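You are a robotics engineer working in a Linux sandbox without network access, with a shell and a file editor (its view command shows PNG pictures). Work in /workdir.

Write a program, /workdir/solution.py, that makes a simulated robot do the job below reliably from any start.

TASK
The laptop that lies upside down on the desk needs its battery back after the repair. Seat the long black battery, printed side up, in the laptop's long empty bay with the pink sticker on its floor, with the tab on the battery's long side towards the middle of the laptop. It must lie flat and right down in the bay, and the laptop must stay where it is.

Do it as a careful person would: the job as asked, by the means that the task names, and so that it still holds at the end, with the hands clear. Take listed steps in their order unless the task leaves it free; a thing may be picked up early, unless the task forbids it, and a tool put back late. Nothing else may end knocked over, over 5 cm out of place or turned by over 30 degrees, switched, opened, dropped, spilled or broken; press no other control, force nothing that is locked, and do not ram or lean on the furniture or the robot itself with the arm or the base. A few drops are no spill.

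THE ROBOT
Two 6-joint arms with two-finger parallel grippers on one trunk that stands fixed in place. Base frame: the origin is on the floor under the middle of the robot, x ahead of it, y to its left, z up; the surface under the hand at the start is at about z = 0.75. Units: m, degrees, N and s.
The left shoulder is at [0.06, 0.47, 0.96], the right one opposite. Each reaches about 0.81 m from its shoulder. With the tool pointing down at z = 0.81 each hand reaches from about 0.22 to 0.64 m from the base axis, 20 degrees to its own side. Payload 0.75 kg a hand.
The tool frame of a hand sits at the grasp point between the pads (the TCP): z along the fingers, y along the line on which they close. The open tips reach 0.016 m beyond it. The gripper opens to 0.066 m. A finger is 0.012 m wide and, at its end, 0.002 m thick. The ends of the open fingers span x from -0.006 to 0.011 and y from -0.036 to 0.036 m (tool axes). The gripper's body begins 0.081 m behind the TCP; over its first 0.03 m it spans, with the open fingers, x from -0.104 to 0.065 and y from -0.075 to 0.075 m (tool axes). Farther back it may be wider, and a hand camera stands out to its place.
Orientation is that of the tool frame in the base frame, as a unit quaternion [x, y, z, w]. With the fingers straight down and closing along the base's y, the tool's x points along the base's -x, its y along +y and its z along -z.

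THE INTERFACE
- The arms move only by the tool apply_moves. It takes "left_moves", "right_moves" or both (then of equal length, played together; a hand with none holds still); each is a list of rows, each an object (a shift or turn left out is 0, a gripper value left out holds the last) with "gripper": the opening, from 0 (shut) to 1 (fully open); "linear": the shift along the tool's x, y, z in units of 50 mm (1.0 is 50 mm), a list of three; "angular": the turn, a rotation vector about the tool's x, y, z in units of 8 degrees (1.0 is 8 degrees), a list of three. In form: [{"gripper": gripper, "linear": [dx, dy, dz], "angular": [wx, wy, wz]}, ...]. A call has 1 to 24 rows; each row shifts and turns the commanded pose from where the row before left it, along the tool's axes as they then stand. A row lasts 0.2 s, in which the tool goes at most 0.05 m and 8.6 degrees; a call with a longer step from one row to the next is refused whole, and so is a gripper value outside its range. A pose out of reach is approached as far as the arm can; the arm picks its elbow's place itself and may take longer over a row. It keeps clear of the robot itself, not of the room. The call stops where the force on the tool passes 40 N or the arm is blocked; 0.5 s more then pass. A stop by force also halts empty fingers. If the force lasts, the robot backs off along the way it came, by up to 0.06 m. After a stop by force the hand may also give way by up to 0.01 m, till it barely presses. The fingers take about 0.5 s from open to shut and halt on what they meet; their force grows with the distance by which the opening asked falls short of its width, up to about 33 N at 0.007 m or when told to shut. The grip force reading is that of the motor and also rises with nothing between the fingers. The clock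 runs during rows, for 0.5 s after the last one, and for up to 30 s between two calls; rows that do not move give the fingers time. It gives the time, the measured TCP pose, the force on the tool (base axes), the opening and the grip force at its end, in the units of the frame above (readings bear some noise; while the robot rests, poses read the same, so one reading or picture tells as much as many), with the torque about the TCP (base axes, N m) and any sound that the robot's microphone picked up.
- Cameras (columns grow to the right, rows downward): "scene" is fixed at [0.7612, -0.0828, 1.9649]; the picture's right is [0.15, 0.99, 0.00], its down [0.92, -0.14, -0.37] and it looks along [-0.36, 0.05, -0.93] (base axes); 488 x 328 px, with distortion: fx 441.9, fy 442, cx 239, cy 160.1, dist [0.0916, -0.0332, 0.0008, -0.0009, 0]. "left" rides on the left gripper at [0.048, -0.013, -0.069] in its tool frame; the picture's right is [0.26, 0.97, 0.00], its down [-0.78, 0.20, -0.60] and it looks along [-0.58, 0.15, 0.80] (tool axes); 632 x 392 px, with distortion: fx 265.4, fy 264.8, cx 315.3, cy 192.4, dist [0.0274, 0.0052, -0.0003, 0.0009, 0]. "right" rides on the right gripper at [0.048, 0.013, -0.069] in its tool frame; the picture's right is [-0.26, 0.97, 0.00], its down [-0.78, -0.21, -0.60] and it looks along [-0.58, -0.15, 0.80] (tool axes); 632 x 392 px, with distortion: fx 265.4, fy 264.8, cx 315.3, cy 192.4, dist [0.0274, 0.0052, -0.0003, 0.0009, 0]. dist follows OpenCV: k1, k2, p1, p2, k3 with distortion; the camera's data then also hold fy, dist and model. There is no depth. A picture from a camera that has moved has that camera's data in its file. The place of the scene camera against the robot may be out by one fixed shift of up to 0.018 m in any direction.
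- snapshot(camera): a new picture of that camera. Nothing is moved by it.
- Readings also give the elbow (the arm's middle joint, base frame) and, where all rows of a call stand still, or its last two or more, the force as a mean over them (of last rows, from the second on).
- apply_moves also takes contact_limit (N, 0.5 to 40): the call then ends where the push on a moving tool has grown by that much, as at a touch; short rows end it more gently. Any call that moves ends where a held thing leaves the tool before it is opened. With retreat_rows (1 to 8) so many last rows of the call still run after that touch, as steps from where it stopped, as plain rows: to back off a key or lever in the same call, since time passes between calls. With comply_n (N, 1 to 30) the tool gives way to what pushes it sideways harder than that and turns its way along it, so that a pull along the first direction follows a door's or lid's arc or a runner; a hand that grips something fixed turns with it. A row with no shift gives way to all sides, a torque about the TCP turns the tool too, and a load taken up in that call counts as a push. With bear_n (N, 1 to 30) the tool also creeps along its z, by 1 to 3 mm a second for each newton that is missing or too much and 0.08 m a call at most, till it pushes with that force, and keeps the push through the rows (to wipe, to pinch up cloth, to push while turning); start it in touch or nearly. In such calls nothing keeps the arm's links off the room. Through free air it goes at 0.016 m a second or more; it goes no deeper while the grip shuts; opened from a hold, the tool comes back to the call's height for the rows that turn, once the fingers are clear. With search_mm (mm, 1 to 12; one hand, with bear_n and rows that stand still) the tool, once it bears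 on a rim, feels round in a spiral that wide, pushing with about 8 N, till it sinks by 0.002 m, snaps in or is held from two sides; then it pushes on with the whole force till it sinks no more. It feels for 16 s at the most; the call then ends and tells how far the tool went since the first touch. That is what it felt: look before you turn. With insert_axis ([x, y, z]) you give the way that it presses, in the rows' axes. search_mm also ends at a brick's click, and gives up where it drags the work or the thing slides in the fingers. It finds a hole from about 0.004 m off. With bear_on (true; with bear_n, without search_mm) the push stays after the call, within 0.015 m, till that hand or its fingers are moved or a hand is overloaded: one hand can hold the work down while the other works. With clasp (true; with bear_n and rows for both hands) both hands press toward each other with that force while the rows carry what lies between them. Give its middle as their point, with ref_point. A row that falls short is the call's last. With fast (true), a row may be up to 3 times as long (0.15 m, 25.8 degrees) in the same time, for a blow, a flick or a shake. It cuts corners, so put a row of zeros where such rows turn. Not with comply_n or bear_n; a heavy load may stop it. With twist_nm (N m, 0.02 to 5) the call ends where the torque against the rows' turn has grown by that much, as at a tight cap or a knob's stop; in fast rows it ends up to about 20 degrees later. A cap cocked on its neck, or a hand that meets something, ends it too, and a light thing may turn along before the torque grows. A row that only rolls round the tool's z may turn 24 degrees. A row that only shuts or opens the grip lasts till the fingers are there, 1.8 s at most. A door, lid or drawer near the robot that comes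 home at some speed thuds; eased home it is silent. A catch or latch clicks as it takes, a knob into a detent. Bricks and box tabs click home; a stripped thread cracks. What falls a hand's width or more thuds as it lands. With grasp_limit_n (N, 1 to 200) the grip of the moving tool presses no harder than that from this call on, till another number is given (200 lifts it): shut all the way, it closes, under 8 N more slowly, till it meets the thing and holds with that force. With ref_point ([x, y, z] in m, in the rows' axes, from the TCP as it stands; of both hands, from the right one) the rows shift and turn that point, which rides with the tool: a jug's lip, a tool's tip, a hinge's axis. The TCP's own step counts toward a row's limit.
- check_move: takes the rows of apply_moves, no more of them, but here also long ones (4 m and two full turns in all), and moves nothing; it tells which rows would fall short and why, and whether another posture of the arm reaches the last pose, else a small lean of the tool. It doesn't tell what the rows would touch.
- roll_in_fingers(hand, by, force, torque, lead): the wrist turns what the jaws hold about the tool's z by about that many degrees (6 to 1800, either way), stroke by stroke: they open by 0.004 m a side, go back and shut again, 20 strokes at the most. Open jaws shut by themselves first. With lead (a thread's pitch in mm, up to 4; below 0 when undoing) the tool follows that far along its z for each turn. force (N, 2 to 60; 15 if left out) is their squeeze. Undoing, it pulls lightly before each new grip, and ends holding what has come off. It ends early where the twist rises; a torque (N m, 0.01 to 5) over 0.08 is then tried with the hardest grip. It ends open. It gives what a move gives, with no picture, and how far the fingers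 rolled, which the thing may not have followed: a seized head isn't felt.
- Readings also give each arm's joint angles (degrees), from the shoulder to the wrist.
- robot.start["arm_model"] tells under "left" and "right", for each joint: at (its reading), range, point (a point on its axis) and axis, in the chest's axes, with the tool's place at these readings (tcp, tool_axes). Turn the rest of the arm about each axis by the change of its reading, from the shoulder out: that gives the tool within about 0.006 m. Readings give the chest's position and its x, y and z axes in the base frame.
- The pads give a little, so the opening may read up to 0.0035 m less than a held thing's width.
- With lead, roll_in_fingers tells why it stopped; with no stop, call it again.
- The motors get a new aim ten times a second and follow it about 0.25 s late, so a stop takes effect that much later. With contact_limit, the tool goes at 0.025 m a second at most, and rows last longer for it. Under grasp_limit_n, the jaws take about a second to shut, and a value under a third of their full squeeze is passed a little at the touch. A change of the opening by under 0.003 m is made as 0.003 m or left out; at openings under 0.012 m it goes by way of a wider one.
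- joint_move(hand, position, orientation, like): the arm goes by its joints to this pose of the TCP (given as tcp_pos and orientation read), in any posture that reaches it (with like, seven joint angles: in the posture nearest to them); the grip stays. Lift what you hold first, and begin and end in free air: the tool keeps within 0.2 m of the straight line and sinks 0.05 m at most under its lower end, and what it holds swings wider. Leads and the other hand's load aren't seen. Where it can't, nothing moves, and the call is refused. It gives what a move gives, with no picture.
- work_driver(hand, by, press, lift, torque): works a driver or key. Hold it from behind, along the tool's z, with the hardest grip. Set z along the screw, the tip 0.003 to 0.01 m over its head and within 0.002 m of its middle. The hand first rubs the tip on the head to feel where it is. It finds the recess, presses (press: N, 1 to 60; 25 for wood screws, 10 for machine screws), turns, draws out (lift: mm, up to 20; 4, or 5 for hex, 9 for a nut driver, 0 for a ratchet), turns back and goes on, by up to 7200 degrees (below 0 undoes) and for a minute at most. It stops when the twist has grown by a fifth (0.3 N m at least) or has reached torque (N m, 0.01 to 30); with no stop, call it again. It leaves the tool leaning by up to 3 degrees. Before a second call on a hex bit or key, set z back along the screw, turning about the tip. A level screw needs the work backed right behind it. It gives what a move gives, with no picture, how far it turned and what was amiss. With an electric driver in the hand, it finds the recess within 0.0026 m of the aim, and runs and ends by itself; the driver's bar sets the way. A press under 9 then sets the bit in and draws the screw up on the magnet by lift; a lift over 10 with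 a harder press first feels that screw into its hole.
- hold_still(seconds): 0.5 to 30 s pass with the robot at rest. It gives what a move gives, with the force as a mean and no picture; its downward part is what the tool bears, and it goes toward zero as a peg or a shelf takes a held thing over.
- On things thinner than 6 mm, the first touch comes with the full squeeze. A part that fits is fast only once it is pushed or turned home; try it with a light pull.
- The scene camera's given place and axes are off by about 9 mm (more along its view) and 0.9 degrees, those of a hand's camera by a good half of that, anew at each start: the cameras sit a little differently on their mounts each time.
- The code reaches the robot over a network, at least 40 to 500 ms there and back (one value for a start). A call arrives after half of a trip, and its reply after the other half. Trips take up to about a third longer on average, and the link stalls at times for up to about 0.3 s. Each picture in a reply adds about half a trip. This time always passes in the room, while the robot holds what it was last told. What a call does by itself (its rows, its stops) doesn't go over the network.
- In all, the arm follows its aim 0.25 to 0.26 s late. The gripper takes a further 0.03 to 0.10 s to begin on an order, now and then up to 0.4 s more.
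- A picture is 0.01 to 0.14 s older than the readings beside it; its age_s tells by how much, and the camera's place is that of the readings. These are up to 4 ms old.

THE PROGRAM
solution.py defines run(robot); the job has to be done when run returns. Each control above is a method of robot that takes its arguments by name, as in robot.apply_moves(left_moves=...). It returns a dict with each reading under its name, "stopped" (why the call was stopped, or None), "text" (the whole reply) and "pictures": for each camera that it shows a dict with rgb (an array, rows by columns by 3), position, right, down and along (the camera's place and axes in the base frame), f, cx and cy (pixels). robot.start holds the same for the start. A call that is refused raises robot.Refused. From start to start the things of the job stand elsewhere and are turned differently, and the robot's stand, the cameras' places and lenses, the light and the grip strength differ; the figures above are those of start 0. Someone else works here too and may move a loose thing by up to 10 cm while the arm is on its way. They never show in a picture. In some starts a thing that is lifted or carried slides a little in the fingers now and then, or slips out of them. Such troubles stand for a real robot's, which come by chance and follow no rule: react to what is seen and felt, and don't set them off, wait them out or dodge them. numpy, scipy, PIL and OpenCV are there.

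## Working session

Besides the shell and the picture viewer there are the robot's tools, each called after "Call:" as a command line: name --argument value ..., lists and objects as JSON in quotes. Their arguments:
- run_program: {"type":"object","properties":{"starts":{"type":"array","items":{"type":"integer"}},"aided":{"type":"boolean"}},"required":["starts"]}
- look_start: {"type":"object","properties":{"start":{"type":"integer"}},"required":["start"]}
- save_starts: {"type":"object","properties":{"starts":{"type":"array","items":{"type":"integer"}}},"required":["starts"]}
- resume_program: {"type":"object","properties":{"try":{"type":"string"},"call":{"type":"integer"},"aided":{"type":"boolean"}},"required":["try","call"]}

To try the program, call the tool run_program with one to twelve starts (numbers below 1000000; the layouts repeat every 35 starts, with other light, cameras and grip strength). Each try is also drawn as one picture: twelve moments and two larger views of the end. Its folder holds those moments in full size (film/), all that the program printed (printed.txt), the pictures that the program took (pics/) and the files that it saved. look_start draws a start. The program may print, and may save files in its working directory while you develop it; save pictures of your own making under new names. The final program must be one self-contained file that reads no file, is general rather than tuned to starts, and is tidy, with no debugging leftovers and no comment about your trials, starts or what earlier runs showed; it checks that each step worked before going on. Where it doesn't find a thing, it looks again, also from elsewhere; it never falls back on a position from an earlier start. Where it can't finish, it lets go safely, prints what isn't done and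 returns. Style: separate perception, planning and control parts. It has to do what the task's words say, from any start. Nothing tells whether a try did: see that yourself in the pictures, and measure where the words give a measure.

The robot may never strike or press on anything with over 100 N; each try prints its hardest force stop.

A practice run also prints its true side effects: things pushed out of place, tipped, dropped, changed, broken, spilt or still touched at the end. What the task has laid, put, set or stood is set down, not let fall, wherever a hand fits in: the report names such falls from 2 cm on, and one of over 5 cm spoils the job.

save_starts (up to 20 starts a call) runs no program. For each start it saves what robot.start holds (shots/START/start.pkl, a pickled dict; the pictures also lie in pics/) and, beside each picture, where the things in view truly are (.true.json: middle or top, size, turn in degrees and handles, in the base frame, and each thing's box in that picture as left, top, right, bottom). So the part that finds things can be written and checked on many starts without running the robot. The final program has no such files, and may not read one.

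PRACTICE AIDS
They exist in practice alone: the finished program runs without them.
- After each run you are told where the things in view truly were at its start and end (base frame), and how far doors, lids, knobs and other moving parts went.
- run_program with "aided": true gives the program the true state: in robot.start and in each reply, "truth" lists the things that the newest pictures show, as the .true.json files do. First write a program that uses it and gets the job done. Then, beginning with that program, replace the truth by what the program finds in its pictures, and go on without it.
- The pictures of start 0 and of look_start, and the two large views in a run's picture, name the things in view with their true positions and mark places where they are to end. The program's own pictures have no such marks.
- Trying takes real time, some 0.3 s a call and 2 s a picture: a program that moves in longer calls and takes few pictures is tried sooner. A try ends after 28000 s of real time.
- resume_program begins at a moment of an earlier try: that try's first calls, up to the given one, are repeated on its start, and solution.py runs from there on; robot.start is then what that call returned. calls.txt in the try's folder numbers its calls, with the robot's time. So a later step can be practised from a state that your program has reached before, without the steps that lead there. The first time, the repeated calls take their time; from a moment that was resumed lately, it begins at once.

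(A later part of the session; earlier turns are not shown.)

```bash
cd /workdir; cat src/40_planning.py
```

```text
# =============================================================================
# Planning
# =============================================================================

TOOL_DOWN = pose(rotation=np.diag([-1.0, 1.0, -1.0]))
WORK_CENTRE, WORK_RADIUS = np.array([0.45, 0.0]), 0.38          # the part of the desk that the arms reach
CARRY_HEIGHT = LAPTOP.height + BATTERY_THICKNESS + 14 * MM      # of the battery's printed face
TRAVEL_HEIGHT = DESK_HEIGHT + 0.11                              # of an empty hand
LOOK_HEIGHT = 0.11

# Depths of the fingertips below the printed face.  Only a shallow grip leaves them clear of the bay's rim.
RELAY_DEPTH, SEATING_DEPTH, LEAST_DEPTH = 14 * MM, 11.5 * MM, 7 * MM


# ----- Grips and viewpoints --------------------------------------------------

def fingertips_at(x, y, z, end=1, lean=0):
    """The tool pointing down and closing along x, with its fingertips about this point.

    The camera is towards the +y or -y `end`; `lean` tips the tool in that plane.
    """
    return pose((x, y, z)) @ turn("z", -90 * end) @ TOOL_DOWN @ turn("y", lean) @ pose(-FINGERTIPS)


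def grip_pose(depth, end=1, lean=0):
    """The tool in the battery's frame, closing across tab and back edge at the centre of mass."""
    return fingertips_at(np.mean(BATTERY_X), -0.7 * MM, -depth, end, lean)


SEATING_GRIP = grip_pose(SEATING_DEPTH)     # its camera sees the lettering and the laptop's landmarks at once


def grip_depth(grip):
    return -transform(grip, FINGERTIPS)[2]


def at_height(thing, height):
    return flat_pose(*thing[:2, 3], height, yaw_of(thing))


def over_laptop(points, bay, margin=0):
    x, y, _ = transform(inverse(bay), points).T
    return ((x > LAPTOP_X[0] - margin) & (x < LAPTOP_X[1] + margin)
            & (y > LAPTOP_Y[0] - margin) & (y < LAPTOP_Y[1] + margin))


def overlaps_laptop(battery, bay, margin=0):
    outline = box_corners(BODY_X, np.linspace(*BATTERY_Y, 15), [0])
    return over_laptop(transform(battery, outline), bay, margin).any()


def clear_grip(grip, battery, bay):
    """The grip, made shallower until the open fingers clear laptop and desk; None if too little is left."""
    shares = np.linspace(0, 1, 8)
    outside = np.vstack([FINGERTIPS + box_corners((-half, half), (-out, out), [-up])
                         for half, out, up in np.outer(shares, (10, 13, 36)) * MM + (5 * MM, 36 * MM, 0)])
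    points = transform(battery @ grip, outside)
    ground = np.where(over_laptop(points, bay), LAPTOP.height, DESK_HEIGHT)
    grip = raised(grip, max(0, (ground + 0.5 * MM - points[:, 2]).max()))
    return grip if grip_depth(grip) > LEAST_DEPTH + MM else None


def can_handle(hand, battery, grip):
    """Whether the hand reaches the battery where it lies and at carrying height, with room to correct."""
    return hand.reaches(*(each @ turn("z", yaw) @ grip for yaw in (-6, 6)
                          for each in (battery, at_height(battery, CARRY_HEIGHT))))


def can_take(hand, battery, grip, bay):
    return clear_grip(grip, battery, bay) is not None and can_handle(hand, battery, grip)


def leanings(hand, pivot):
    """Motions that lean a tool about `pivot` ever further towards the hand's shoulder."""
    axis = np.cross((0, 0, 1), hand.arm.shoulder - pivot)
    return (turned_about(pivot, lean * axis / np.linalg.norm(axis)) for lean in np.radians(np.arange(0, 55, 6)))


def within_reach(hand, tool, pivot):
    """The pose, leaned about `pivot` as far as it takes for the hand to reach it; else None."""
    return next((each @ tool for each in leanings(hand, pivot) if hand.reaches(each @ tool)), None)


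def viewpoint(hand, thing, grip=None, height=LOOK_HEIGHT):
    """A pose from which the hand's camera looks along a thing, if possible from above this grip; else None."""
    for each in [grip] * (grip is not None) + [SEATING_GRIP, grip_pose(SEATING_DEPTH, end=-1)]:
        tool = within_reach(hand, raised(at_height(thing, thing[2, 3]) @ each, height), thing[:3, 3])
        if tool is not None:
            return tool
    return None


def nearest_hand(hands, thing):
    return min(hands, key=lambda hand: np.linalg.norm(hand.arm.shoulder[:2] - thing[:2, 3]))


def parking_pose(hand):
    x, y = hand.arm.shoulder[:2]
    return pose((x + 0.27, 0.92 * y, DESK_HEIGHT + 0.24)) @ TOOL_DOWN


# ----- Getting the battery to the seating hand -------------------------------

def relay_spots(bay, giver, taker):
    """Places beside the laptop where one hand can lay the battery for the other, best first."""
    def cost(spot, gap):
        stretch = max(np.linalg.norm(hand.arm.shoulder[:2] - spot[:2, 3]) for hand in (giver, taker))
        return stretch + 2 * abs(gap - 0.07)

    spots = [(at_height(bay @ pose((LAPTOP_X[0] - gap - np.mean(BATTERY_X), along, 0)), BATTERY.height), gap)
             for gap, along in product((0.07, 0.055), np.arange(-0.26, 0.3, 0.02))]
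    spots.sort(key=lambda each: cost(*each))
    return [spot for spot, _ in spots[:12] if can_handle(taker, spot, SEATING_GRIP)]


def plan_relay(giver, taker, battery, spot, bay):
    """The giver's grip and the battery's pose on the spot; None if the giver can't do it."""
    for lean, half_turn, end in product((0, 8, 15, -8, 22, -15), (0, 180), (1, -1)):
        grip, goal = grip_pose(RELAY_DEPTH, end, lean), spot @ turn("z", half_turn)
        if (can_take(giver, battery, grip, bay) and can_handle(giver, goal, grip)
                and can_handle(taker, goal, SEATING_GRIP)):
            return grip, goal
    return None


def route(start, goal, bay):
    """The battery's poses on its way at carrying height.

    It crosses the laptop's edge end first: should it slip there, it lands aslant but can't roll over.
    """
    start, goal = (at_height(each, CARRY_HEIGHT) for each in (start, goal))
    inside = [over_laptop(each[:3, 3], bay, -0.015) for each in (start, goal)]
    dx, dy, _ = (goal - start)[:3, 3] @ bay[:3, :3]
    if inside[0] == inside[1] or np.hypot(dx, dy) < 0.04:
        return [goal]
    yaw = yaw_of(bay) - np.clip(np.degrees(np.arctan2(dx * np.sign(dy), abs(dy))), -38, 38)
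    return [flat_pose(*each[:3, 3], yaw) for each in (start, goal)] + [goal]


def plan_pull(giver, taker, battery, spot, bay):
    """For a battery that can't be gripped where it lies: a short shift that helps, and the tool
    with its shut fingertips on the battery's middle; None if there is no such pull."""
    middle = battery[:3, 3]
    inward = np.arctan2(*(giver.arm.shoulder - middle)[1::-1])
    for length, swerve in product((0.05, 0.08, 0.12), np.radians((0, -30, 30, -60, 60, -100, 100))):
        shift = length * np.array([np.cos(inward + swerve), np.sin(inward + swerve), 0])
        ends = [at_height(pose(share * shift) @ battery, BATTERY.height) for share in (0.7, 1)]
        if ends[1][0, 3] < spot[0, 3] - 0.02 or any(overlaps_laptop(each, bay) for each in ends):
            continue
        if all(plan_relay(giver, taker, each, spot, bay) for each in ends):
            upright = flat_pose(*middle, np.degrees(inward)) @ fingertips_at(0, 0, 0)
            for leaning in leanings(giver, middle):
                tool = leaning @ upright
                if giver.reaches(raised(tool, 0.05), tool, pose(shift) @ tool):
                    return shift, tool
    return None


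# ----- Into the bay (poses in the bay's frame) -------------------------------

ENTRY_TILT = 10                                 # degrees, tab side down
ENTRY_X = BAY_X[1] - 6 * MM                     # of the leading edge; the front fingertip then fits the tab's notch
ENTRY_Z = -6 * MM                               # where the leading edge is steered to
RELEASE_Z = -3 * MM                             # below this, it is guided by the bay and can be let go
LEADING_EDGE = box_corners(BODY_X[1:], BATTERY_Y, [-BATTERY_THICKNESS])
UNDERSIDE = box_corners(BODY_X, BATTERY_Y, [-BATTERY_THICKNESS])


def entry_pose(height):
    """The tipped battery, with its leading edge at this height over the rim."""
    return pose((ENTRY_X, 0, height)) @ turn("y", ENTRY_TILT) @ pose(-LEADING_EDGE.mean(0))


def entry_error(in_bay):
    """How far the leading edge is off its way, across and along the bay, and its ends' heights, lower first."""
    error = transform(in_bay, LEADING_EDGE) - transform(entry_pose(0), LEADING_EDGE)
    return *np.abs(error[:, :2]).max(0), *np.sort(error[:, 2])


def next_entry_height(in_bay):
    """Where the leading edge goes next: down by stages, into the bay only when lined up, out if it is caught."""
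    across, along, low, high = entry_error(in_bay)
    if high < -1.5 * MM or across < 1.8 * MM and along < 1.1 * MM and low < 5 * MM:
        return ENTRY_Z
    return 2.5 * MM if -MM < low < 10 * MM else 6 * MM


def low_side(in_bay):
    """1 if the tab side lies lower than the back, else -1."""
    return 1 if in_bay[2, 0] < 0 else -1


def is_hooked(in_bay):
    """Whether the battery faces the right way and has a long edge down in the bay from end to end."""
    x, _, z = transform(in_bay, LEADING_EDGE * (low_side(in_bay), 1, 1)).T
    lined_up = abs(yaw_of(in_bay)) < 20 and abs(in_bay[1, 3]) < 8 * MM and np.abs(x).max() < BAY_X[1] + 6 * MM
    return lined_up and z.max() < -6 * MM


def rests_on_rim(in_bay):
    return transform(in_bay, UNDERSIDE)[:, 2].max() > 5.5 * MM - BAY_DEPTH


def is_seated(in_bay):
    return is_hooked(in_bay) and transform(in_bay, UNDERSIDE)[:, 2].max() < 2.5 * MM - BAY_DEPTH


def astride(x, z, way=1):
    """The open hand astride the bay, with the fingertip that pushes along `way` (+x or -x) at this place."""
    return fingertips_at(x + way * Hand.OPEN_WIDTH / 2, 0, z)


def pushed_face_x(in_bay, way):
    """Where the face is that takes a push along `way`: the battery's back or its tab."""
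    return transform(in_bay, (BATTERY_X[way < 0], 0, TAB_Z[0]))[0]


def press_point(in_bay):
    """A place on the printed face, towards the end that stands higher."""
    return transform(in_bay, (0, np.clip(4 * in_bay[2, 1], -0.06, 0.06), 0))


# ----- The lock (poses in the bay's frame) -----------------------------------

LOCK_VIEWPOINT = fingertips_at(0.035, 0.09, 0.035)
STROKE_WIDTHS = (16 * MM, 30 * MM, 45 * MM)     # the fingers' opening, as one of them slides the knob


def knob_pose(slid, way, height):
    """The hand tipped so that only the fingertip on the +x or -x side (`way`) comes down on the knob.

    Opening the fingers then slides the knob that way, while the arm keeps still and keeps its push.
    """
    tip = pose((np.mean(KNOB_X) + slid - 1.5 * MM, np.mean(KNOB_Y), height)) @ turn("y", 6 * way)
    return tip @ fingertips_at(-way * (STROKE_WIDTHS[0] / 2 + MM), 0, 0)
```

```bash
cd /workdir; cat src/50_job.py
```

```text
# =============================================================================
# The job
# =============================================================================

class Job:
    FIRM_PUSH = 33.0                # N as read, safely under the force that stops a move

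    def __init__(self, robot):
        self.robot = robot
        self.hands = [Hand(robot, "left"), Hand(robot, "right")]
        self.first_views = [View(robot.start["pictures"]["scene"])] + [hand.first_view for hand in self.hands]
        self.bay = None             # pose of the bay
        self.seater = None          # the hand that reaches the bay
        self.battery = None         # pose of the battery, where it was last seen
        self.taken_from = None      # where it lay before it was last picked up
        self.spot = None            # where one hand lays it for the other

    def run(self):
        """Do the steps in turn; returns what is left undone."""
        undone = (self.persist(self.find_laptop, 2)
                  or self.persist(lambda: self.slide_lock(LOCK_OPEN), 3)
                  or self.persist(self.seat_battery, 20))
        problems = [f"the battery isn't seated ({undone})"] if undone else []
        if self.bay is not None:
            undone = self.persist(lambda: self.slide_lock(LOCK_SHUT), 3)
            problems += [f"the battery lock isn't seen to be shut ({undone})"] if undone else []
        for hand in self.hands:
            with suppress(Setback):
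                self.park(hand)
        return problems

    def persist(self, step, attempts):
        """Try a step until it works; returns None then, else the last trouble."""
        for _ in range(attempts):
            try:
                step()
                return None
            except Setback as setback:
                trouble = str(setback)
                print(f"Setback: {trouble}.")
                self.recover()
        return trouble

    def seat_battery(self):
        """Look at how the battery lies and go on from there, until it is seen to be seated."""
        for _ in range(4):
            hand = self.find_battery()
            if not is_hooked(self.in_bay()):
                if not can_take(self.seater, self.battery, SEATING_GRIP, self.bay):
                    self.relay(hand)
                    continue
                self.pick_up(self.seater, SEATING_GRIP)
                self.hook_in()
            return self.push_home()
        raise Setback("the battery doesn't come within reach of the seating hand")

    def recover(self):
        """Put a held battery back, open the fingers and get clear."""
        for hand in self.hands:
            if hand.held is not None:
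                with suppress(Setback):
                    self.lift(hand)
                    self.lay_down(hand, self.taken_from)
            with suppress(Setback):
                hand.open()
                self.clear_off(hand)

    def in_bay(self):
        return inverse(self.bay) @ self.battery

    # ----- Getting about

    def clear_off(self, hand):
        tool = hand.tool
        if tool[2, 3] < TRAVEL_HEIGHT - 0.02:
            target = within_reach(hand, raised(tool, TRAVEL_HEIGHT - tool[2, 3]), tool[:3, 3])
            hand.move(raised(tool, 0.03) if target is None else target, pace=15 * MM)

    def park(self, hand):
        if np.linalg.norm(hand.tool[:3, 3] - parking_pose(hand)[:3, 3]) > 0.04:
            self.clear_off(hand)
            hand.move(parking_pose(hand), pace=35 * MM)

    def travel(self, hand, target):
        """Take an empty hand to a pose well above the desk, with the other hand out of its way."""
        for other in self.hands:
            if other is not hand:
                self.park(other)
        self.clear_off(hand)
        hand.move(target, pace=35 * MM)

    def look_at(self, hand, thing, grip=None, height=LOOK_HEIGHT):
        """Bring a hand's camera over a place; returns the view, or None if the place is out of reach."""
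        target = viewpoint(hand, thing, grip, height)
        if target is None:
            return None
        self.travel(hand, target)
        return hand.look(calibrate=True)

    # ----- Finding things

    def overviews(self):
        """Wide views, ever more thorough: those at hand, the scene with the arms aside, then sweeps."""
        if self.first_views:
            yield self.first_views
        self.first_views = None
        for hand in self.hands:
            self.park(hand)
        yield [View(self.robot.snapshot(camera="scene")["pictures"]["scene"])]
        for (x, heading), hand in product(((0.3, 90), (0.45, 90), (0.42, 20), (0.42, 160)), self.hands):
            view = self.look_at(hand, flat_pose(x, 0.35 * hand.arm.shoulder[1], DESK_HEIGHT, heading), height=0.22)
            if view:
                yield [view]

    def candidates(self, model, pitch):
        for views in self.overviews():
            found = [each for view in views for each in search_plane(view, model, WORK_CENTRE, WORK_RADIUS, pitch, 2)]
            tried = []
            for score, guess in sorted(found, key=lambda each: -each[0]):
                if score > 0.62 and all(np.linalg.norm(guess[:2, 3] - each) > 0.06 for each in tried):
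                    tried.append(guess[:2, 3])
                    yield guess

    def find_laptop(self):
        for guess in self.candidates(LAPTOP, 4 * MM):
            hand = nearest_hand(self.hands, guess)
            view = self.look_at(hand, guess @ pose((0.025, 0.03, 0)))
            fit = view and find_bay(view, guess)
            if fit is not None:
                hand.level(view, fit, LAPTOP)
                self.seater, self.bay = hand, view.pose @ fit
                return
        raise Setback("the laptop wasn't found")

    def battery_guesses(self):
        if self.battery is not None:
            yield self.battery
        yield from self.candidates(BATTERY, 2 * MM)

    def find_battery(self):
        """Get a close look at the battery with the hand that is likely to take it; returns that hand."""
        for guess in self.battery_guesses():
            direct = can_handle(self.seater, guess, SEATING_GRIP)
            hand = self.seater if direct else nearest_hand(self.hands, guess)
            view = self.look_at(hand, guess)
            if view and self.sight_battery(hand, view, guess):
                self.first_views = None
                return hand
        self.battery = None
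        raise Setback("the battery wasn't found")

    def sight_battery(self, hand, view, guess):
        """Locate a battery that isn't held, together with the laptop if it lies on or against that."""
        fit = find_loose(view, guess)
        if fit is None:
            return False
        seen = view.pose @ fit
        if overlaps_laptop(seen, self.bay, margin=0.025):
            hide_battery(view, fit)
            self.sight_bay(hand, view)
        elif tilt_of(seen) < 9 and abs(seen[2, 3] - BATTERY.height) < 0.02:
            hand.level(view, fit, BATTERY)
        self.battery = view.pose @ fit
        return True

    def sight_bay(self, hand, view):
        fit = find_bay(view, self.bay)
        if fit is not None:
            hand.level(view, fit, LAPTOP)
            self.bay = view.pose @ fit
        return fit is not None

    # ----- Handling the battery

    def pick_up(self, hand, wanted):
        """Home in on the battery by sight, grip it and lift it to carrying height."""
        def grip():
            found = clear_grip(wanted, self.battery, self.bay)
            if found is None:
                raise Setback("there is no room for the fingers beside the battery")
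            return found

        if not is_near(hand.tool, raised(self.battery @ wanted, LOOK_HEIGHT), 0.03):
            view = self.look_at(hand, self.battery, wanted)
            if not (view and self.sight_battery(hand, view, self.battery)):
                raise Setback("the battery went out of sight")
        for height, tolerance in ((45 * MM, 8 * MM), (20 * MM, 3 * MM), (0, 2 * MM)):
            for _ in range(4):
                before = self.battery
                hand.settle(self.battery @ raised(grip(), height), tolerance)
                if not self.sight_battery(hand, hand.look(calibrate=height > 30 * MM), self.battery):
                    raise Setback("the battery went out of sight")
                if not is_near(self.battery, before, 12 * MM):
                    raise Setback("the battery has been moved")
                if is_near(hand.tool, self.battery @ raised(grip(), height), tolerance):
                    break
        self.close_on_battery(hand)
        self.lift(hand)
        self.check_grip(hand)

    def close_on_battery(self, hand):
        grip = inverse(self.battery) @ hand.tool
        across, along, _ = transform(grip, FINGERTIPS)
        if abs(across - np.mean(BATTERY_X)) > 5 * MM or abs(along) > 10 * MM or grip_depth(grip) < LEAST_DEPTH:
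            raise Setback("the fingers didn't get down beside the battery")
        hand.set_grip(0)
        if abs(hand.opening - np.ptp(BATTERY_X)) > 4.5 * MM:
            raise Setback("the fingers didn't close on the battery's tab")
        hand.held, self.taken_from = inverse(grip), self.battery

    def carry(self, hand, battery, pace=15 * MM, touching=False):
        held = hand.held
        try:
            hand.move(battery @ inverse(held), pace, touching)
        finally:
            self.battery = hand.tool @ held

    def lift(self, hand):
        target = at_height(hand.tool @ hand.held, CARRY_HEIGHT)
        for _ in range(3):
            self.carry(hand, target, pace=10 * MM)
            if self.battery[2, 3] > CARRY_HEIGHT - 5 * MM:
                return
        raise Setback("the battery didn't come up")

    def check_grip(self, hand):
        """See how the battery sits in the fingers; returns the view."""
        view = hand.look()
        fit = find_held(view, hand.mount @ hand.held)
        if fit is None:
            raise Setback("the battery isn't seen in the fingers")
        hand.held = inverse(hand.mount) @ fit
        self.battery = hand.tool @ hand.held
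        hide_battery(view, fit)
        return view

    def ferry(self, hand, goal):
        """Carry the battery to above `goal`."""
        *by_way_of, last = route(self.battery, goal, self.bay)
        for waypoint in by_way_of:
            if hand.reaches(waypoint @ inverse(hand.held)):
                self.carry(hand, waypoint, pace=20 * MM)
        self.carry(hand, last, pace=20 * MM)

    def lay_down(self, hand, place):
        self.ferry(hand, place)
        with suppress(Setback):
            self.check_grip(hand)
        self.carry(hand, raised(place, 8 * MM), pace=10 * MM)
        self.carry(hand, raised(place, -3 * MM), pace=4 * MM, touching=True)
        hand.open()
        self.battery = place
        self.clear_off(hand)

    def choose_spot(self, hand):
        other = next(each for each in self.hands if each is not self.seater)
        for spot in relay_spots(self.bay, other, self.seater):
            view = self.look_at(hand, spot)
            if view:
                hide_battery(view, inverse(view.pose) @ self.battery, margin=20)
                if is_bare(view, spot):
                    return spot
        raise Setback("there is no free place that both hands reach")

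    def relay(self, finder):
        """Lay the battery where the seating hand can take it, or at least pull it to where it can be gripped."""
        if self.spot is None:
            self.spot = self.choose_spot(finder)
        givers = sorted(self.hands, key=lambda hand: hand is not finder)
        for giver in givers:
            plan = plan_relay(giver, self.seater, self.battery, self.spot, self.bay)
            if plan:
                grip, place = plan
                self.pick_up(giver, grip)
                return self.lay_down(giver, place)
        for giver in givers:
            plan = plan_pull(giver, self.seater, self.battery, self.spot, self.bay)
            if plan:
                return self.pull(giver, *plan)
        raise Setback("the battery lies where it can't be gripped")

    def pull(self, hand, shift, tool):
        """Drag the battery over the desk under the shut fingertips."""
        self.travel(hand, raised(tool, 0.05))
        hand.set_grip(0)
        hand.settle(raised(tool, 10 * MM), 3 * MM, pace=10 * MM)
        hand.move(raised(tool, -10 * MM), pace=3 * MM, touching=True)
        hand.push_on(shift, pace=5 * MM)
        self.clear_off(hand)
        hand.open()
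        self.battery = pose(shift) @ self.battery

    # ----- Seating it

    def hook_in(self):
        """Steer the tipped battery's leading edge into the bay by sight, and let go."""
        hand = self.seater
        self.ferry(hand, self.bay @ entry_pose(0))
        for _ in range(30):
            if not self.sight_bay(hand, self.check_grip(hand)):
                raise Setback("the laptop went out of sight")
            self.battery = hand.tool @ hand.held
            if entry_error(self.in_bay())[3] < RELEASE_Z:
                hand.open()
                return
            height = next_entry_height(self.in_bay())
            self.carry(hand, self.bay @ entry_pose(height), pace=3 * MM, touching=height < 0)
        raise Setback("the battery didn't go into the bay")

    def push_home(self):
        """Nudge the hooked battery off the rim, press it until it snaps, and see that it is seated."""
        presses = 0
        for attempt in range(8):
            self.inspect()
            if not is_hooked(self.in_bay()):
                raise Setback("the battery's edge isn't down in the bay")
            if is_seated(self.in_bay()) and (presses > 2 or "snap" in self.seater.heard):
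                return
            if rests_on_rim(self.in_bay()) and attempt != 3:
                self.nudge(overrun=min(4 + 3 * attempt, 10) * MM)
            else:
                self.press()
                presses += 1
        raise Setback("the battery doesn't go right down")

    def withdraw(self):
        """Lift the fingertips straight off the laptop, then open them."""
        hand = self.seater
        height = transform(inverse(self.bay) @ hand.tool, FINGERTIPS)[2]
        if height < 18 * MM:
            hand.move(raised(hand.tool, 24 * MM - height), pace=6 * MM)
        hand.open()

    def inspect(self):
        """See from just above, with open fingers, how the battery lies in the bay."""
        hand = self.seater
        self.withdraw()
        hand.move(self.bay @ fingertips_at(0, 0, 28 * MM), pace=10 * MM)
        if not self.sight_battery(hand, hand.look(), self.battery):
            raise Setback("the battery isn't seen in the bay")

    def nudge(self, overrun):
        """Push the battery's high side off the rim with one finger; the arm's give takes up the `overrun`."""
        hand, way = self.seater, low_side(self.in_bay())
        start, end = pushed_face_x(self.in_bay(), way) - way * 5 * MM, pushed_face_x(SEATED, way)
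        hand.settle(self.bay @ astride(start, 24 * MM, way), 3 * MM, pace=8 * MM)
        hand.settle(self.bay @ astride(start, 6.5 * MM, way), 2 * MM, pace=4 * MM)
        hand.move(self.bay @ astride(end + way * overrun, 5.5 * MM, way), pace=2 * MM, touching=True)
        hand.move(self.bay @ astride(end - way * 5 * MM, 8 * MM, way), pace=4 * MM, touching=True)

    def press(self):
        """Press on the printed face with shut fingertips, ever harder until it snaps or the push is firm."""
        hand = self.seater
        tool = self.bay @ fingertips_at(*press_point(self.in_bay()))
        hand.set_grip(0)
        hand.settle(raised(tool, 7 * MM), 2.5 * MM, pace=5 * MM)
        hand.heard = ""
        hand.move(raised(tool, -6 * MM), pace=2.5 * MM, touching=True)
        for _ in range(10):
            if "snap" in hand.heard or hand.force > self.FIRM_PUSH:
                break
            hand.push_on((0, 0, -2.5 * MM))

    # ----- The lock

    def slide_lock(self, goal):
        """Slide the lock's knob until it is seen to stand at `goal`."""
        hand = self.seater
        for depth in (4 * MM, 6 * MM, 9 * MM, None):
            slid = self.sight_knob()
            if abs(slid - goal) < 0.9 * MM:
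                return
            if depth is None:
                raise Setback("the lock's knob doesn't slide")
            way = np.sign(goal - slid)
            hand.set_grip(STROKE_WIDTHS[0])
            hand.settle(self.bay @ knob_pose(slid, way, 7 * MM), 2 * MM, pace=5 * MM)
            hand.move(self.bay @ knob_pose(slid, way, -depth), pace=2.5 * MM, touching=True)
            for width in STROKE_WIDTHS[1:]:
                hand.set_grip(width)
            self.withdraw()

    def sight_knob(self):
        hand = self.seater
        if np.linalg.norm(transform(inverse(self.bay) @ hand.tool, FINGERTIPS)) > 0.16:
            self.travel(hand, raised(self.bay @ LOCK_VIEWPOINT, 0.05))
        for offset in ((0, 0, 0), (0, -0.02, 0.01), (0.015, -0.035, 0.03)):
            hand.move(self.bay @ pose(offset) @ LOCK_VIEWPOINT)
            view = hand.look()
            if self.battery is not None:
                hide_battery(view, inverse(view.pose) @ self.battery)
            slid = find_knob(view, self.bay) if self.sight_bay(hand, view) else None
            if slid is not None:
                return slid
        raise Setback("the lock's knob isn't seen")


def run(robot):
    problems = Job(robot).run()
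    print(f"Not done: {'; '.join(problems)}." if problems else "The battery is seated and its lock is shut again.")
```

```bash
cd /workdir; cat work/dev.py; echo ------; cat work/exp13.py; echo ------; cat work/build.sh work/sum.sh; echo -----; cat work/d1.py work/d3.py work/lib.py
```

```text
# ---- development wrapper (not part of the final program)
import pickle as _pk, sys as _sys, traceback as _tb, copy as _cp, os as _os, json as _js
np.set_printoptions(precision=1, suppress=True, linewidth=200)
_LOG = open('dev.txt', 'w'); _REC = []; _ST = {}; _J = []
def _p(*a): print(*a, file=_LOG, flush=True)
def _tw(d): return np.r_[d[:3] * 1e3, np.degrees(d[3:])]
def _t(T): return _tw(difference(T, np.eye(4)))
class _Robot:
    def __init__(s, r): s._r = r; s.start = r.start; s.Refused = r.Refused; s.n = 0
    def __getattr__(s, k):
        f = getattr(s._r, k)
        def g(**kw):
            out = f(**kw); s.n += 1
            if out.get('stopped'): _p('   STOPPED', out['stopped'])
            if k != 'snapshot':
                for l in out['text'].split('\n'):
                    if not l.startswith(('left', 'right', 'chest', 'time')): _p('   NOTE', l[:300])
            if 'truth' in out and k == 'snapshot':
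                _p('   truth', [(t['name'][-7:], t['centre'], t['yaw'], t['tilt']) for t in out['truth'] if t['name'] in ('laptop', 'laptop battery')])
            return out
        return g
def _wrap(cls, name, after=None, before=None):
    f = getattr(cls, name)
    def g(s, *a, **k):
        st = before(s, *a, **k) if before else None
        out = f(s, *a, **k)
        if after: after(s, out, st, *a, **k)
        return out
    setattr(cls, name, g)
_HK = ('aim', 'lag', 'misreading', 'held', 'mount', 'read', 'reading'); _JK = ('bay', 'battery', 'taken_from', 'spot')
def _save(n):
    if not _J: return
    j = _J[0]
    hs = [{k: getattr(h, k) for k in _HK} for h in j.hands]
    for h in hs: h['lag'] = vars(h['lag']); h['reading'] = {k: v for k, v in h['reading'].items() if k != 'pictures'}
    _ST[n] = _cp.deepcopy((hs, {k: getattr(j, k) for k in _JK}))
def _moved(s, o, st, t, *a, **k):
    j = _J[0]
    extra = ('tips', transform(inverse(j.bay) @ s.tool, FINGERTIPS) * 1e3) if j.bay is not None and s is j.seater and s.held is None and np.linalg.norm(s.tool[:3, 3] - j.bay[:3, 3]) < 0.08 else ()
    _p(f' #{s.robot.n} {s.side[0]} to', t[:3, 3] * 1e3, 'miss', _tw(difference(s.tool, t)), 'F', s.reading[s.side + '_ft_force'], 'lag', np.degrees(list(s.lag.shoulder.values())), np.degrees(s.lag.joints[[0, 2, 3, 4, 5]]), 't', s.reading['time'], *extra); _save(s.robot.n)
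_wrap(Job, '__init__', lambda s, *a: _J.append(s))
_wrap(Hand, 'move', _moved)
_wrap(Hand, 'set_grip', lambda s, o, st, g: (_p(f' #{s.robot.n} grip', round(g * 1e3), s.opening, s.reading[s.side + '_gripper_force']), _save(s.robot.n)))
_wrap(Hand, 'look', lambda s, o, st, *a, **k: _REC.append((s.robot.n, s.side, o.rgb, o.lens, o.distortion, o.pose.copy(), s.mount.copy(), s.opening)))
_wrap(Job, 'sight_battery', lambda s, o, st, h, *a, **k: _p(f' #{s.robot.n} bat', o, *((s.battery[:3, 3] * 1e3, round(yaw_of(s.battery), 1), round(tilt_of(s.battery), 1)) if o else ()), 'misread', _tw(h.misreading)[2:5], 'mount', (h.mount - h.nominal_mount)[:3, 3] * 1e3))
_wrap(Job, 'check_grip', lambda s, o, st, h: _p(f' #{s.robot.n} held', _t(h.held @ SEATING_GRIP), h.opening))
_wrap(Job, 'sight_bay', lambda s, o, st, h, v: _p('   BAY', o, s.bay[:3, 3] * 1e3, round(yaw_of(s.bay), 1), *(() if s.seater.held is None else ('ENTRY', _t(inverse(entry_pose(0)) @ inverse(s.bay) @ s.seater.tool @ s.seater.held), np.array(entry_error(inverse(s.bay) @ s.seater.tool @ s.seater.held)) * 1e3))))
_wrap(Job, 'inspect', lambda s, o, st: _p('   INSPECT', _t(s.in_bay()), transform(s.in_bay(), UNDERSIDE)[:, 2] * 1e3))
_wrap(Job, 'sight_knob', lambda s, o, st: _p('   KNOB', round(o * 1e3, 1)))
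_wrap(Hand, 'push_on', lambda s, o, st, *a, **k: (_p(f' #{s.robot.n} push_on', s.reading[s.side + '_ft_force'], transform(inverse(_J[0].bay) @ s.tool, FINGERTIPS) * 1e3), _save(s.robot.n)))
for _n in ('slide_lock', 'find_laptop', 'find_battery', 'pick_up', 'relay', 'hook_in', 'push_home', 'recover', 'nudge', 'press', 'pull', 'lay_down', 'choose_spot'):
    _wrap(Job, _n, before=lambda s, *a, _n=_n, **k: _p('==', _n))
_fit0 = fit_model; _mp0 = match_patches; _sp0 = solve_pose; _last = [0, 0]
def match_patches(*a):
    o = _mp0(*a); _last[1] = o[3]; return o
def solve_pose(*a):
    o = _sp0(*a); _last[0] = int((o[1] < 0.5).sum()); return o
def fit_model(view, model, guess, *a, **k):
    _last[0] = 0; f = _fit0(view, model, guess, *a, **k)
    _p('     fit', 'B' if model is BATTERY else 'L', _last[0], round(_last[0] / max(_last[1], 1), 2), None if f is None else _t(inverse(guess) @ f)); return f
_bare0 = is_bare
def is_bare(view, spot):
    o = _bare0(view, spot); _p('   BARE', o, spot[:3, 3] * 1e3); _ST['spot'] = (len(_REC) - 1, spot, view.clear); return o
_S0 = Setback.__init__
Setback.__init__ = lambda s, *a: (_S0(s, *a), _p('!! SETBACK', *a))[0]
_run0 = run
def _resumed(robot, name, call):
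    start, states = _pk.load(open(f'/workdir/runs/{name}/state.pkl', 'rb'))
    robot.start = start; robot.n = call; job = Job(robot)
    hs, js = states[call]
    for h, d in zip(job.hands, hs):
        lag = d.pop('lag'); vars(h).update(d); vars(h.lag).update(lag)
    vars(job).update(js); job.seater = job.hands[0]; job.first_views = None
    return job
def run(robot):
    r = _Robot(robot)
    try:
        if 'experiment' in globals(): experiment(r)
        else: _run0(r)
    except Exception: _p(_tb.format_exc()); raise
    finally: _pk.dump(_REC, open('rec.pkl', 'wb')); _pk.dump((r.start, _ST), open('state.pkl', 'wb'))
------
# drop harness: the seating hand lets go on its way (as a slip would), then the job has to recover
import random as _rnd
def _harness(r, drops):
    job=Job(r); job.find_laptop(); job.slide_lock(LOCK_OPEN)
    todo=list(drops)
    ferry0=Job.ferry
    def ferry(s,hand,goal):
        if hand is s.seater and todo and over_laptop(goal[:3,3],s.bay,-0.015):
            d=todo.pop(0)
            if isinstance(d,float):
                W=route(s.battery,goal,s.bay)
                if len(W)<3:
                    W=route(s.spot,goal,s.bay)
                    s.carry(hand,W[1],pace=20*MM)
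                else: s.carry(hand,W[0],pace=20*MM)
                T=pose(d*(W[1]-W[0])[:3,3])@W[0]
            else:
                ferry0(s,hand,goal); T=at_height(s.bay@flat_pose(d[0]*MM,d[1]*MM,0,d[2]),CARRY_HEIGHT)
            s.carry(hand,T); s.sight_bay(hand,s.check_grip(hand)); s.battery=hand.tool@hand.held if hand.held is not None else s.battery
            _p('== DROP',d,_t(s.in_bay())); hand.open(); raise Setback('dropped on purpose')
        ferry0(s,hand,goal)
    Job.ferry=ferry
    fb0=Job.find_battery
    def fb(s):
        h=fb0(s); _p('== LIES',_t(s.in_bay())); return h
    Job.find_battery=fb
    _p('RESULT',job.persist(job.seat_battery,len(drops)+6))
def experiment(r):
    _rnd.seed(int(r.start['left_tcp_pos'][0]*1e4))
    _harness(r,[round(x+_rnd.uniform(0,0.2),2) for x in (0.0,0.2,0.4,0.6,0.8)])
------
#!/bin/bash
cd /workdir; cat src/*.py > solution.py; [ "$1" = dev ] && cat work/dev.py >> solution.py; python3 -c "import ast;ast.parse(open('solution.py').read())"; wc -l solution.py
#!/bin/bash
# short summary of runs: sum.sh 028
for d in /workdir/runs/$1_*; do echo "## $(basename $d): $(grep '^==\|SETBACK\|KNOB\|heard\|INSPECT\|STOPPED\|Traceback' $d/dev.txt | sed -e 's/^== find_battery/fb/; s/^== find_laptop/fl/; s/^== //; s/ *NOTE heard: /♪/; s/ *KNOB /K/; s/ *INSPECT \(\[[^]]*\]\).*/I\1/; s/  */ /g' | tr '\n' ' ') | $(tail -1 $d/printed.txt)"; done
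-----
from lib import *
import sys
def getrec(run,n):
    R=pickle.load(open(f'/workdir/runs/{run}/rec.pkl','rb')); return [r for r in R if r[0]==n][0]
def getstate(run,n):
    st,S=pickle.load(open(f'/workdir/runs/{run}/state.pkl','rb')); k=max(k for k in S if k!="spot" and k<=n); return S[k]
if __name__=='__main__':
    run='028_start38'; ims=[]
    for n in (85,87):
        r=getrec(run,n); v=rec_view(r); hs,js=getstate(run,n)
        fb=find_held(v,r[6]@hs[0]['held']); hide_battery(v,fb.in_camera)
        T=inverse(v.pose)@js['bay']
        for reach in (10,4,3):
            pts,pix,w,tried=match_patches(v,LAPTOP,T,reach)
            T2,miss=solve_pose(v,T,inverse(v.pose)@js['bay'],pts,pix,w,reach); print(n,reach,len(pts),tried,(miss<0.5).sum(),(miss<1).sum(),tw(inverse(T)@T2)); T=T2
        ims.append(overlay(v,LAPTOP,T))
    cv2.imwrite('tmp.png',np.vstack(ims)[...,::-1])
from d1 import *
import lib
run='028_start38'
R=pickle.load(open(f'/workdir/runs/{run}/rec.pkl','rb'))
cnt=[0]; f0=lib.fit_model
def fm(*a,**k): cnt[0]+=1; return f0(*a,**k)
lib.fit_model=fm
g=flat_pose(.3076,.0609,.768,7)
for r in R:
    if r[0]<125 or r[0]>235: continue
    v=rec_view(r); cnt[0]=0; t=time.time(); f=find_loose(v,g)
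    print(r[0],r[1],tw(inverse(v.pose)@g)[:3],None if f is None else tw(v.pose@f),cnt[0],round(time.time()-t,1))
import glob
_ns={}
exec(compile(''.join(open(f).read() for f in sorted(glob.glob('/workdir/src/*.py'))),'/workdir/work/all.py','exec'),globals())
open('/workdir/work/all.py','w').write(''.join(open(f).read() for f in sorted(glob.glob('/workdir/src/*.py'))))
import pickle,json,time
np.set_printoptions(precision=2,suppress=True,linewidth=200)
def tool_of(r,c): return pose(r[c+'_tcp_pos'],Rotation.from_quat(r[c+'_orientation']).as_matrix())
def tw(T):
    d=difference(T,np.eye(4));return np.r_[d[:3]*1e3,np.degrees(d[3:])]
def rec_view(r):
    n,side,rgb,lens,dist,P,mount,op=r
    v=View(dict(rgb=rgb,f=lens[0,0],fy=lens[1,1],cx=lens[0,2],cy=lens[1,2],dist=dist,right=P[:3,0],down=P[:3,1],along=P[:3,2],position=P[:3,3]))
    hide_fingers(v,mount,op,5); return v
def overlay(v,model,T,reach=3):
    pts,pix,w,tried=match_patches(v,model,T,reach)
    im=cv2.resize((255*(v.rgb/255.)**0.6).astype(np.uint8),None,fx=2,fy=2,interpolation=cv2.INTER_CUBIC)
    im[cv2.resize(v.clear,None,fx=2,fy=2,interpolation=cv2.INTER_NEAREST)==0]//=2
    pr=v.project(transform(T,pts))
    for a,b,ww in zip(pr,pix,w):
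        e=np.linalg.norm(ww@(a-b))
        cv2.circle(im,tuple(int(2*x) for x in a),3,(0,255,0) if e<0.5 else (255,0,0),-1)
        cv2.line(im,tuple(int(2*x) for x in a),tuple(int(2*x) for x in a+8*(b-a)),(255,255,0),1)
    return im
```

```bash
cd /workdir; ls runs/030_start37 runs/030_start37/film; grep -n 'DROP\|LIES\|SETBACK\|truth' runs/030_start37/dev.txt | cut -c1-220 | head -80
```

```text
runs/030_start37:
calls.txt
dev.txt
film
film.png
pics
printed.txt
rec.pkl
solution.py
state.pkl

runs/030_start37/film:
00_0s.png
01_38s.png
02_81s.png
03_124s.png
04_167s.png
05_236s.png
06_328s.png
07_440s.png
08_583s.png
09_681s.png
10_770s.png
11_837s.png
4:   truth [('battery', [0.433, -0.12, 0.759], 23.0, 0), ('laptop', [0.57, 0.168, 0.771], -90.0, 0)]
8:   truth [('battery', [0.433, -0.12, 0.759], 23.0, 0), ('laptop', [0.57, 0.168, 0.771], -90.0, 0)]
23:   truth [('battery', [0.433, -0.12, 0.759], 23.0, 0), ('laptop', [0.57, 0.167, 0.771], -90.0, 0)]
31:   truth [('battery', [0.433, -0.12, 0.759], 23.0, 0), ('laptop', [0.57, 0.167, 0.771], -90.0, 0)]
34:== LIES [ -51.3 -254.5  -13.     0.    -0.   107.8]
38:   truth [('battery', [0.433, -0.12, 0.759], 23.0, 0), ('laptop', [0.57, 0.167, 0.771], -90.0, 0)]
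42:   truth [('battery', [0.433, -0.12, 0.759], 23.0, 0), ('laptop', [0.57, 0.167, 0.771], -90.0, 0)]
46:   truth [('battery', [0.46, -0.193, 0.759], 21.0, 0), ('laptop', [0.57, 0.167, 0.771], -90.0, 0)]
50:!! SETBACK the battery has been moved
55:   truth [('battery', [0.463, -0.201, 0.759], 21.0, 0), ('laptop', [0.57, 0.167, 0.771], -90.0, 0)]
59:== LIES [ -23.  -335.3  -13.    -0.    -0.   105. ]
63:   truth [('battery', [0.463, -0.201, 0.759], 21.0, 0), ('laptop', [0.57, 0.167, 0.771], -90.0, 0)]
67:   truth [('battery', [0.463, -0.201, 0.759], 21.0, 0), ('laptop', [0.57, 0.167, 0.771], -90.0, 0)]
71:   truth [('battery', [0.463, -0.201, 0.759], 21.0, 0), ('laptop', [0.57, 0.167, 0.771], -90.0, 0)]
75:   truth [('battery', [0.463, -0.201, 0.759], 21.0, 0), ('laptop', [0.57, 0.167, 0.771], -90.0, 0)]
80:   truth [('battery', [0.461, -0.204, 0.801], 20.0, 0), ('laptop', [0.57, 0.167, 0.771], -90.0, 0)]
85:   truth [('battery', [0.381, 0.007, 0.803], -85.0, 1), ('laptop', [0.57, 0.167, 0.771], -90.0, 0)]
95:   truth [('battery', [0.382, 0.01, 0.759], -85.0, 0), ('laptop', [0.57, 0.167, 0.771], -90.0, 0)]
98:== LIES [-104.9 -114.4  -13.    -0.     0.     5.3]
101:   truth [('battery', [0.382, 0.01, 0.759], -85.0, 0), ('laptop', [0.57, 0.167, 0.771], -90.0, 0)]
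105:   truth [('battery', [0.382, 0.01, 0.759], -85.0, 0), ('laptop', [0.57, 0.167, 0.771], -90.0, 0)]
109:   truth [('battery', [0.382, 0.01, 0.759], -85.0, 0), ('laptop', [0.57, 0.167, 0.771], -90.0, 0)]
115:   truth [('battery', [0.38, 0.01, 0.804], -84.0, 0), ('laptop', [0.57, 0.167, 0.771], -90.0, 0)]
121:   truth [('battery', [0.397, 0.023, 0.808], -128.0, 1), ('laptop', [0.57, 0.167, 0.771], -90.0, 0)]
127:== DROP 0.18 [ -85.5 -105.5   28.3    2.5   -0.7  -37.8]
129:!! SETBACK dropped on purpose
134:   truth [('battery', [0.394, 0.026, 0.777], -120.0, 14), ('laptop', [0.57, 0.167, 0.771], -90.0, 0)]
182:   truth [('battery', [0.394, 0.026, 0.777], -120.0, 14), ('laptop', [0.57, 0.167, 0.771], -90.0, 0)]
184:   truth [('battery', [0.394, 0.026, 0.777], -120.0, 14), ('laptop', [0.57, 0.167, 0.771], -90.0, 0)]
232:   truth [('battery', [0.394, 0.026, 0.777], -120.0, 14), ('laptop', [0.57, 0.167, 0.771], -90.0, 0)]
235:   truth [('battery', [0.394, 0.026, 0.777], -120.0, 14), ('laptop', [0.57, 0.167, 0.771], -90.0, 0)]
238:   truth [('battery', [0.394, 0.026, 0.777], -120.0, 14), ('laptop', [0.57, 0.167, 0.771], -90.0, 0)]
241:   truth [('battery', [0.394, 0.026, 0.777], -120.0, 14), ('laptop', [0.57, 0.167, 0.771], -90.0, 0)]
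244:   truth [('battery', [0.394, 0.026, 0.777], -120.0, 14), ('laptop', [0.57, 0.167, 0.771], -90.0, 0)]
247:   truth [('battery', [0.394, 0.026, 0.777], -120.0, 14), ('laptop', [0.57, 0.167, 0.771], -90.0, 0)]
250:   truth [('battery', [0.394, 0.026, 0.777], -120.0, 14), ('laptop', [0.57, 0.167, 0.771], -90.0, 0)]
252:   truth [('battery', [0.394, 0.026, 0.777], -120.0, 14), ('laptop', [0.57, 0.167, 0.771], -90.0, 0)]
301:   truth [('battery', [0.394, 0.026, 0.777], -120.0, 14), ('laptop', [0.57, 0.167, 0.771], -90.0, 0)]
302:!! SETBACK the battery wasn't found
306:   truth [('battery', [0.394, 0.026, 0.777], -120.0, 14), ('laptop', [0.57, 0.167, 0.771], -90.0, 0)]
308:   truth [('battery', [0.394, 0.026, 0.777], -120.0, 14), ('laptop', [0.57, 0.167, 0.771], -90.0, 0)]
356:   truth [('battery', [0.394, 0.026, 0.777], -120.0, 14), ('laptop', [0.57, 0.167, 0.771], -90.0, 0)]
359:   truth [('battery', [0.394, 0.026, 0.777], -120.0, 14), ('laptop', [0.57, 0.167, 0.771], -90.0, 0)]
362:   truth [('battery', [0.394, 0.026, 0.777], -120.0, 14), ('laptop', [0.57, 0.167, 0.771], -90.0, 0)]
365:   truth [('battery', [0.394, 0.026, 0.777], -120.0, 14), ('laptop', [0.57, 0.167, 0.771], -90.0, 0)]
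368:   truth [('battery', [0.394, 0.026, 0.777], -120.0, 14), ('laptop', [0.57, 0.167, 0.771], -90.0, 0)]
371:   truth [('battery', [0.394, 0.026, 0.777], -120.0, 14), ('laptop', [0.57, 0.167, 0.771], -90.0, 0)]
374:   truth [('battery', [0.394, 0.026, 0.777], -120.0, 14), ('laptop', [0.57, 0.167, 0.771], -90.0, 0)]
376:   truth [('battery', [0.394, 0.026, 0.777], -120.0, 14), ('laptop', [0.57, 0.167, 0.771], -90.0, 0)]
425:   truth [('battery', [0.394, 0.026, 0.777], -120.0, 14), ('laptop', [0.57, 0.167, 0.771], -90.0, 0)]
426:!! SETBACK the battery wasn't found
430:   truth [('battery', [0.394, 0.026, 0.777], -120.0, 14), ('laptop', [0.57, 0.167, 0.771], -90.0, 0)]
432:   truth [('battery', [0.394, 0.026, 0.777], -120.0, 14), ('laptop', [0.57, 0.167, 0.771], -90.0, 0)]
480:   truth [('battery', [0.394, 0.026, 0.777], -120.0, 14), ('laptop', [0.57, 0.167, 0.771], -90.0, 0)]
483:   truth [('battery', [0.394, 0.026, 0.777], -120.0, 14), ('laptop', [0.57, 0.167, 0.771], -90.0, 0)]
486:   truth [('battery', [0.394, 0.026, 0.777], -120.0, 14), ('laptop', [0.57, 0.167, 0.771], -90.0, 0)]
489:   truth [('battery', [0.394, 0.026, 0.777], -120.0, 14), ('laptop', [0.57, 0.167, 0.771], -90.0, 0)]
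492:   truth [('battery', [0.394, 0.026, 0.777], -120.0, 14), ('laptop', [0.57, 0.167, 0.771], -90.0, 0)]
495:   truth [('battery', [0.394, 0.026, 0.777], -120.0, 14), ('laptop', [0.57, 0.167, 0.771], -90.0, 0)]
498:   truth [('battery', [0.394, 0.026, 0.777], -120.0, 14), ('laptop', [0.57, 0.167, 0.771], -90.0, 0)]
501:   truth [('battery', [0.394, 0.026, 0.777], -120.0, 14), ('laptop', [0.57, 0.167, 0.771], -90.0, 0)]
502:!! SETBACK the battery wasn't found
506:   truth [('battery', [0.394, 0.026, 0.777], -120.0, 14), ('laptop', [0.57, 0.167, 0.771], -90.0, 0)]
508:   truth [('battery', [0.394, 0.026, 0.777], -120.0, 14), ('laptop', [0.57, 0.167, 0.771], -90.0, 0)]
556:   truth [('battery', [0.394, 0.026, 0.777], -120.0, 14), ('laptop', [0.57, 0.167, 0.771], -90.0, 0)]
559:   truth [('battery', [0.394, 0.026, 0.777], -120.0, 14), ('laptop', [0.57, 0.167, 0.771], -90.0, 0)]
562:   truth [('battery', [0.394, 0.026, 0.777], -120.0, 14), ('laptop', [0.57, 0.167, 0.771], -90.0, 0)]
565:   truth [('battery', [0.394, 0.026, 0.777], -120.0, 14), ('laptop', [0.57, 0.167, 0.771], -90.0, 0)]
568:   truth [('battery', [0.394, 0.026, 0.777], -120.0, 14), ('laptop', [0.57, 0.167, 0.771], -90.0, 0)]
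571:   truth [('battery', [0.394, 0.026, 0.777], -120.0, 14), ('laptop', [0.57, 0.167, 0.771], -90.0, 0)]
574:   truth [('battery', [0.394, 0.026, 0.777], -120.0, 14), ('laptop', [0.57, 0.167, 0.771], -90.0, 0)]
576:   truth [('battery', [0.394, 0.026, 0.777], -120.0, 14), ('laptop', [0.57, 0.167, 0.771], -90.0, 0)]
625:   truth [('battery', [0.394, 0.026, 0.777], -120.0, 14), ('laptop', [0.57, 0.167, 0.771], -90.0, 0)]
626:!! SETBACK the battery wasn't found
630:   truth [('battery', [0.394, 0.026, 0.777], -120.0, 14), ('laptop', [0.57, 0.167, 0.771], -90.0, 0)]
632:   truth [('battery', [0.394, 0.026, 0.777], -120.0, 14), ('laptop', [0.57, 0.167, 0.771], -90.0, 0)]
680:   truth [('battery', [0.394, 0.026, 0.777], -120.0, 14), ('laptop', [0.57, 0.167, 0.771], -90.0, 0)]
683:   truth [('battery', [0.394, 0.026, 0.777], -120.0, 14), ('laptop', [0.57, 0.167, 0.771], -90.0, 0)]
686:   truth [('battery', [0.394, 0.026, 0.777], -120.0, 14), ('laptop', [0.57, 0.167, 0.771], -90.0, 0)]
689:   truth [('battery', [0.394, 0.026, 0.777], -120.0, 14), ('laptop', [0.57, 0.167, 0.771], -90.0, 0)]
```

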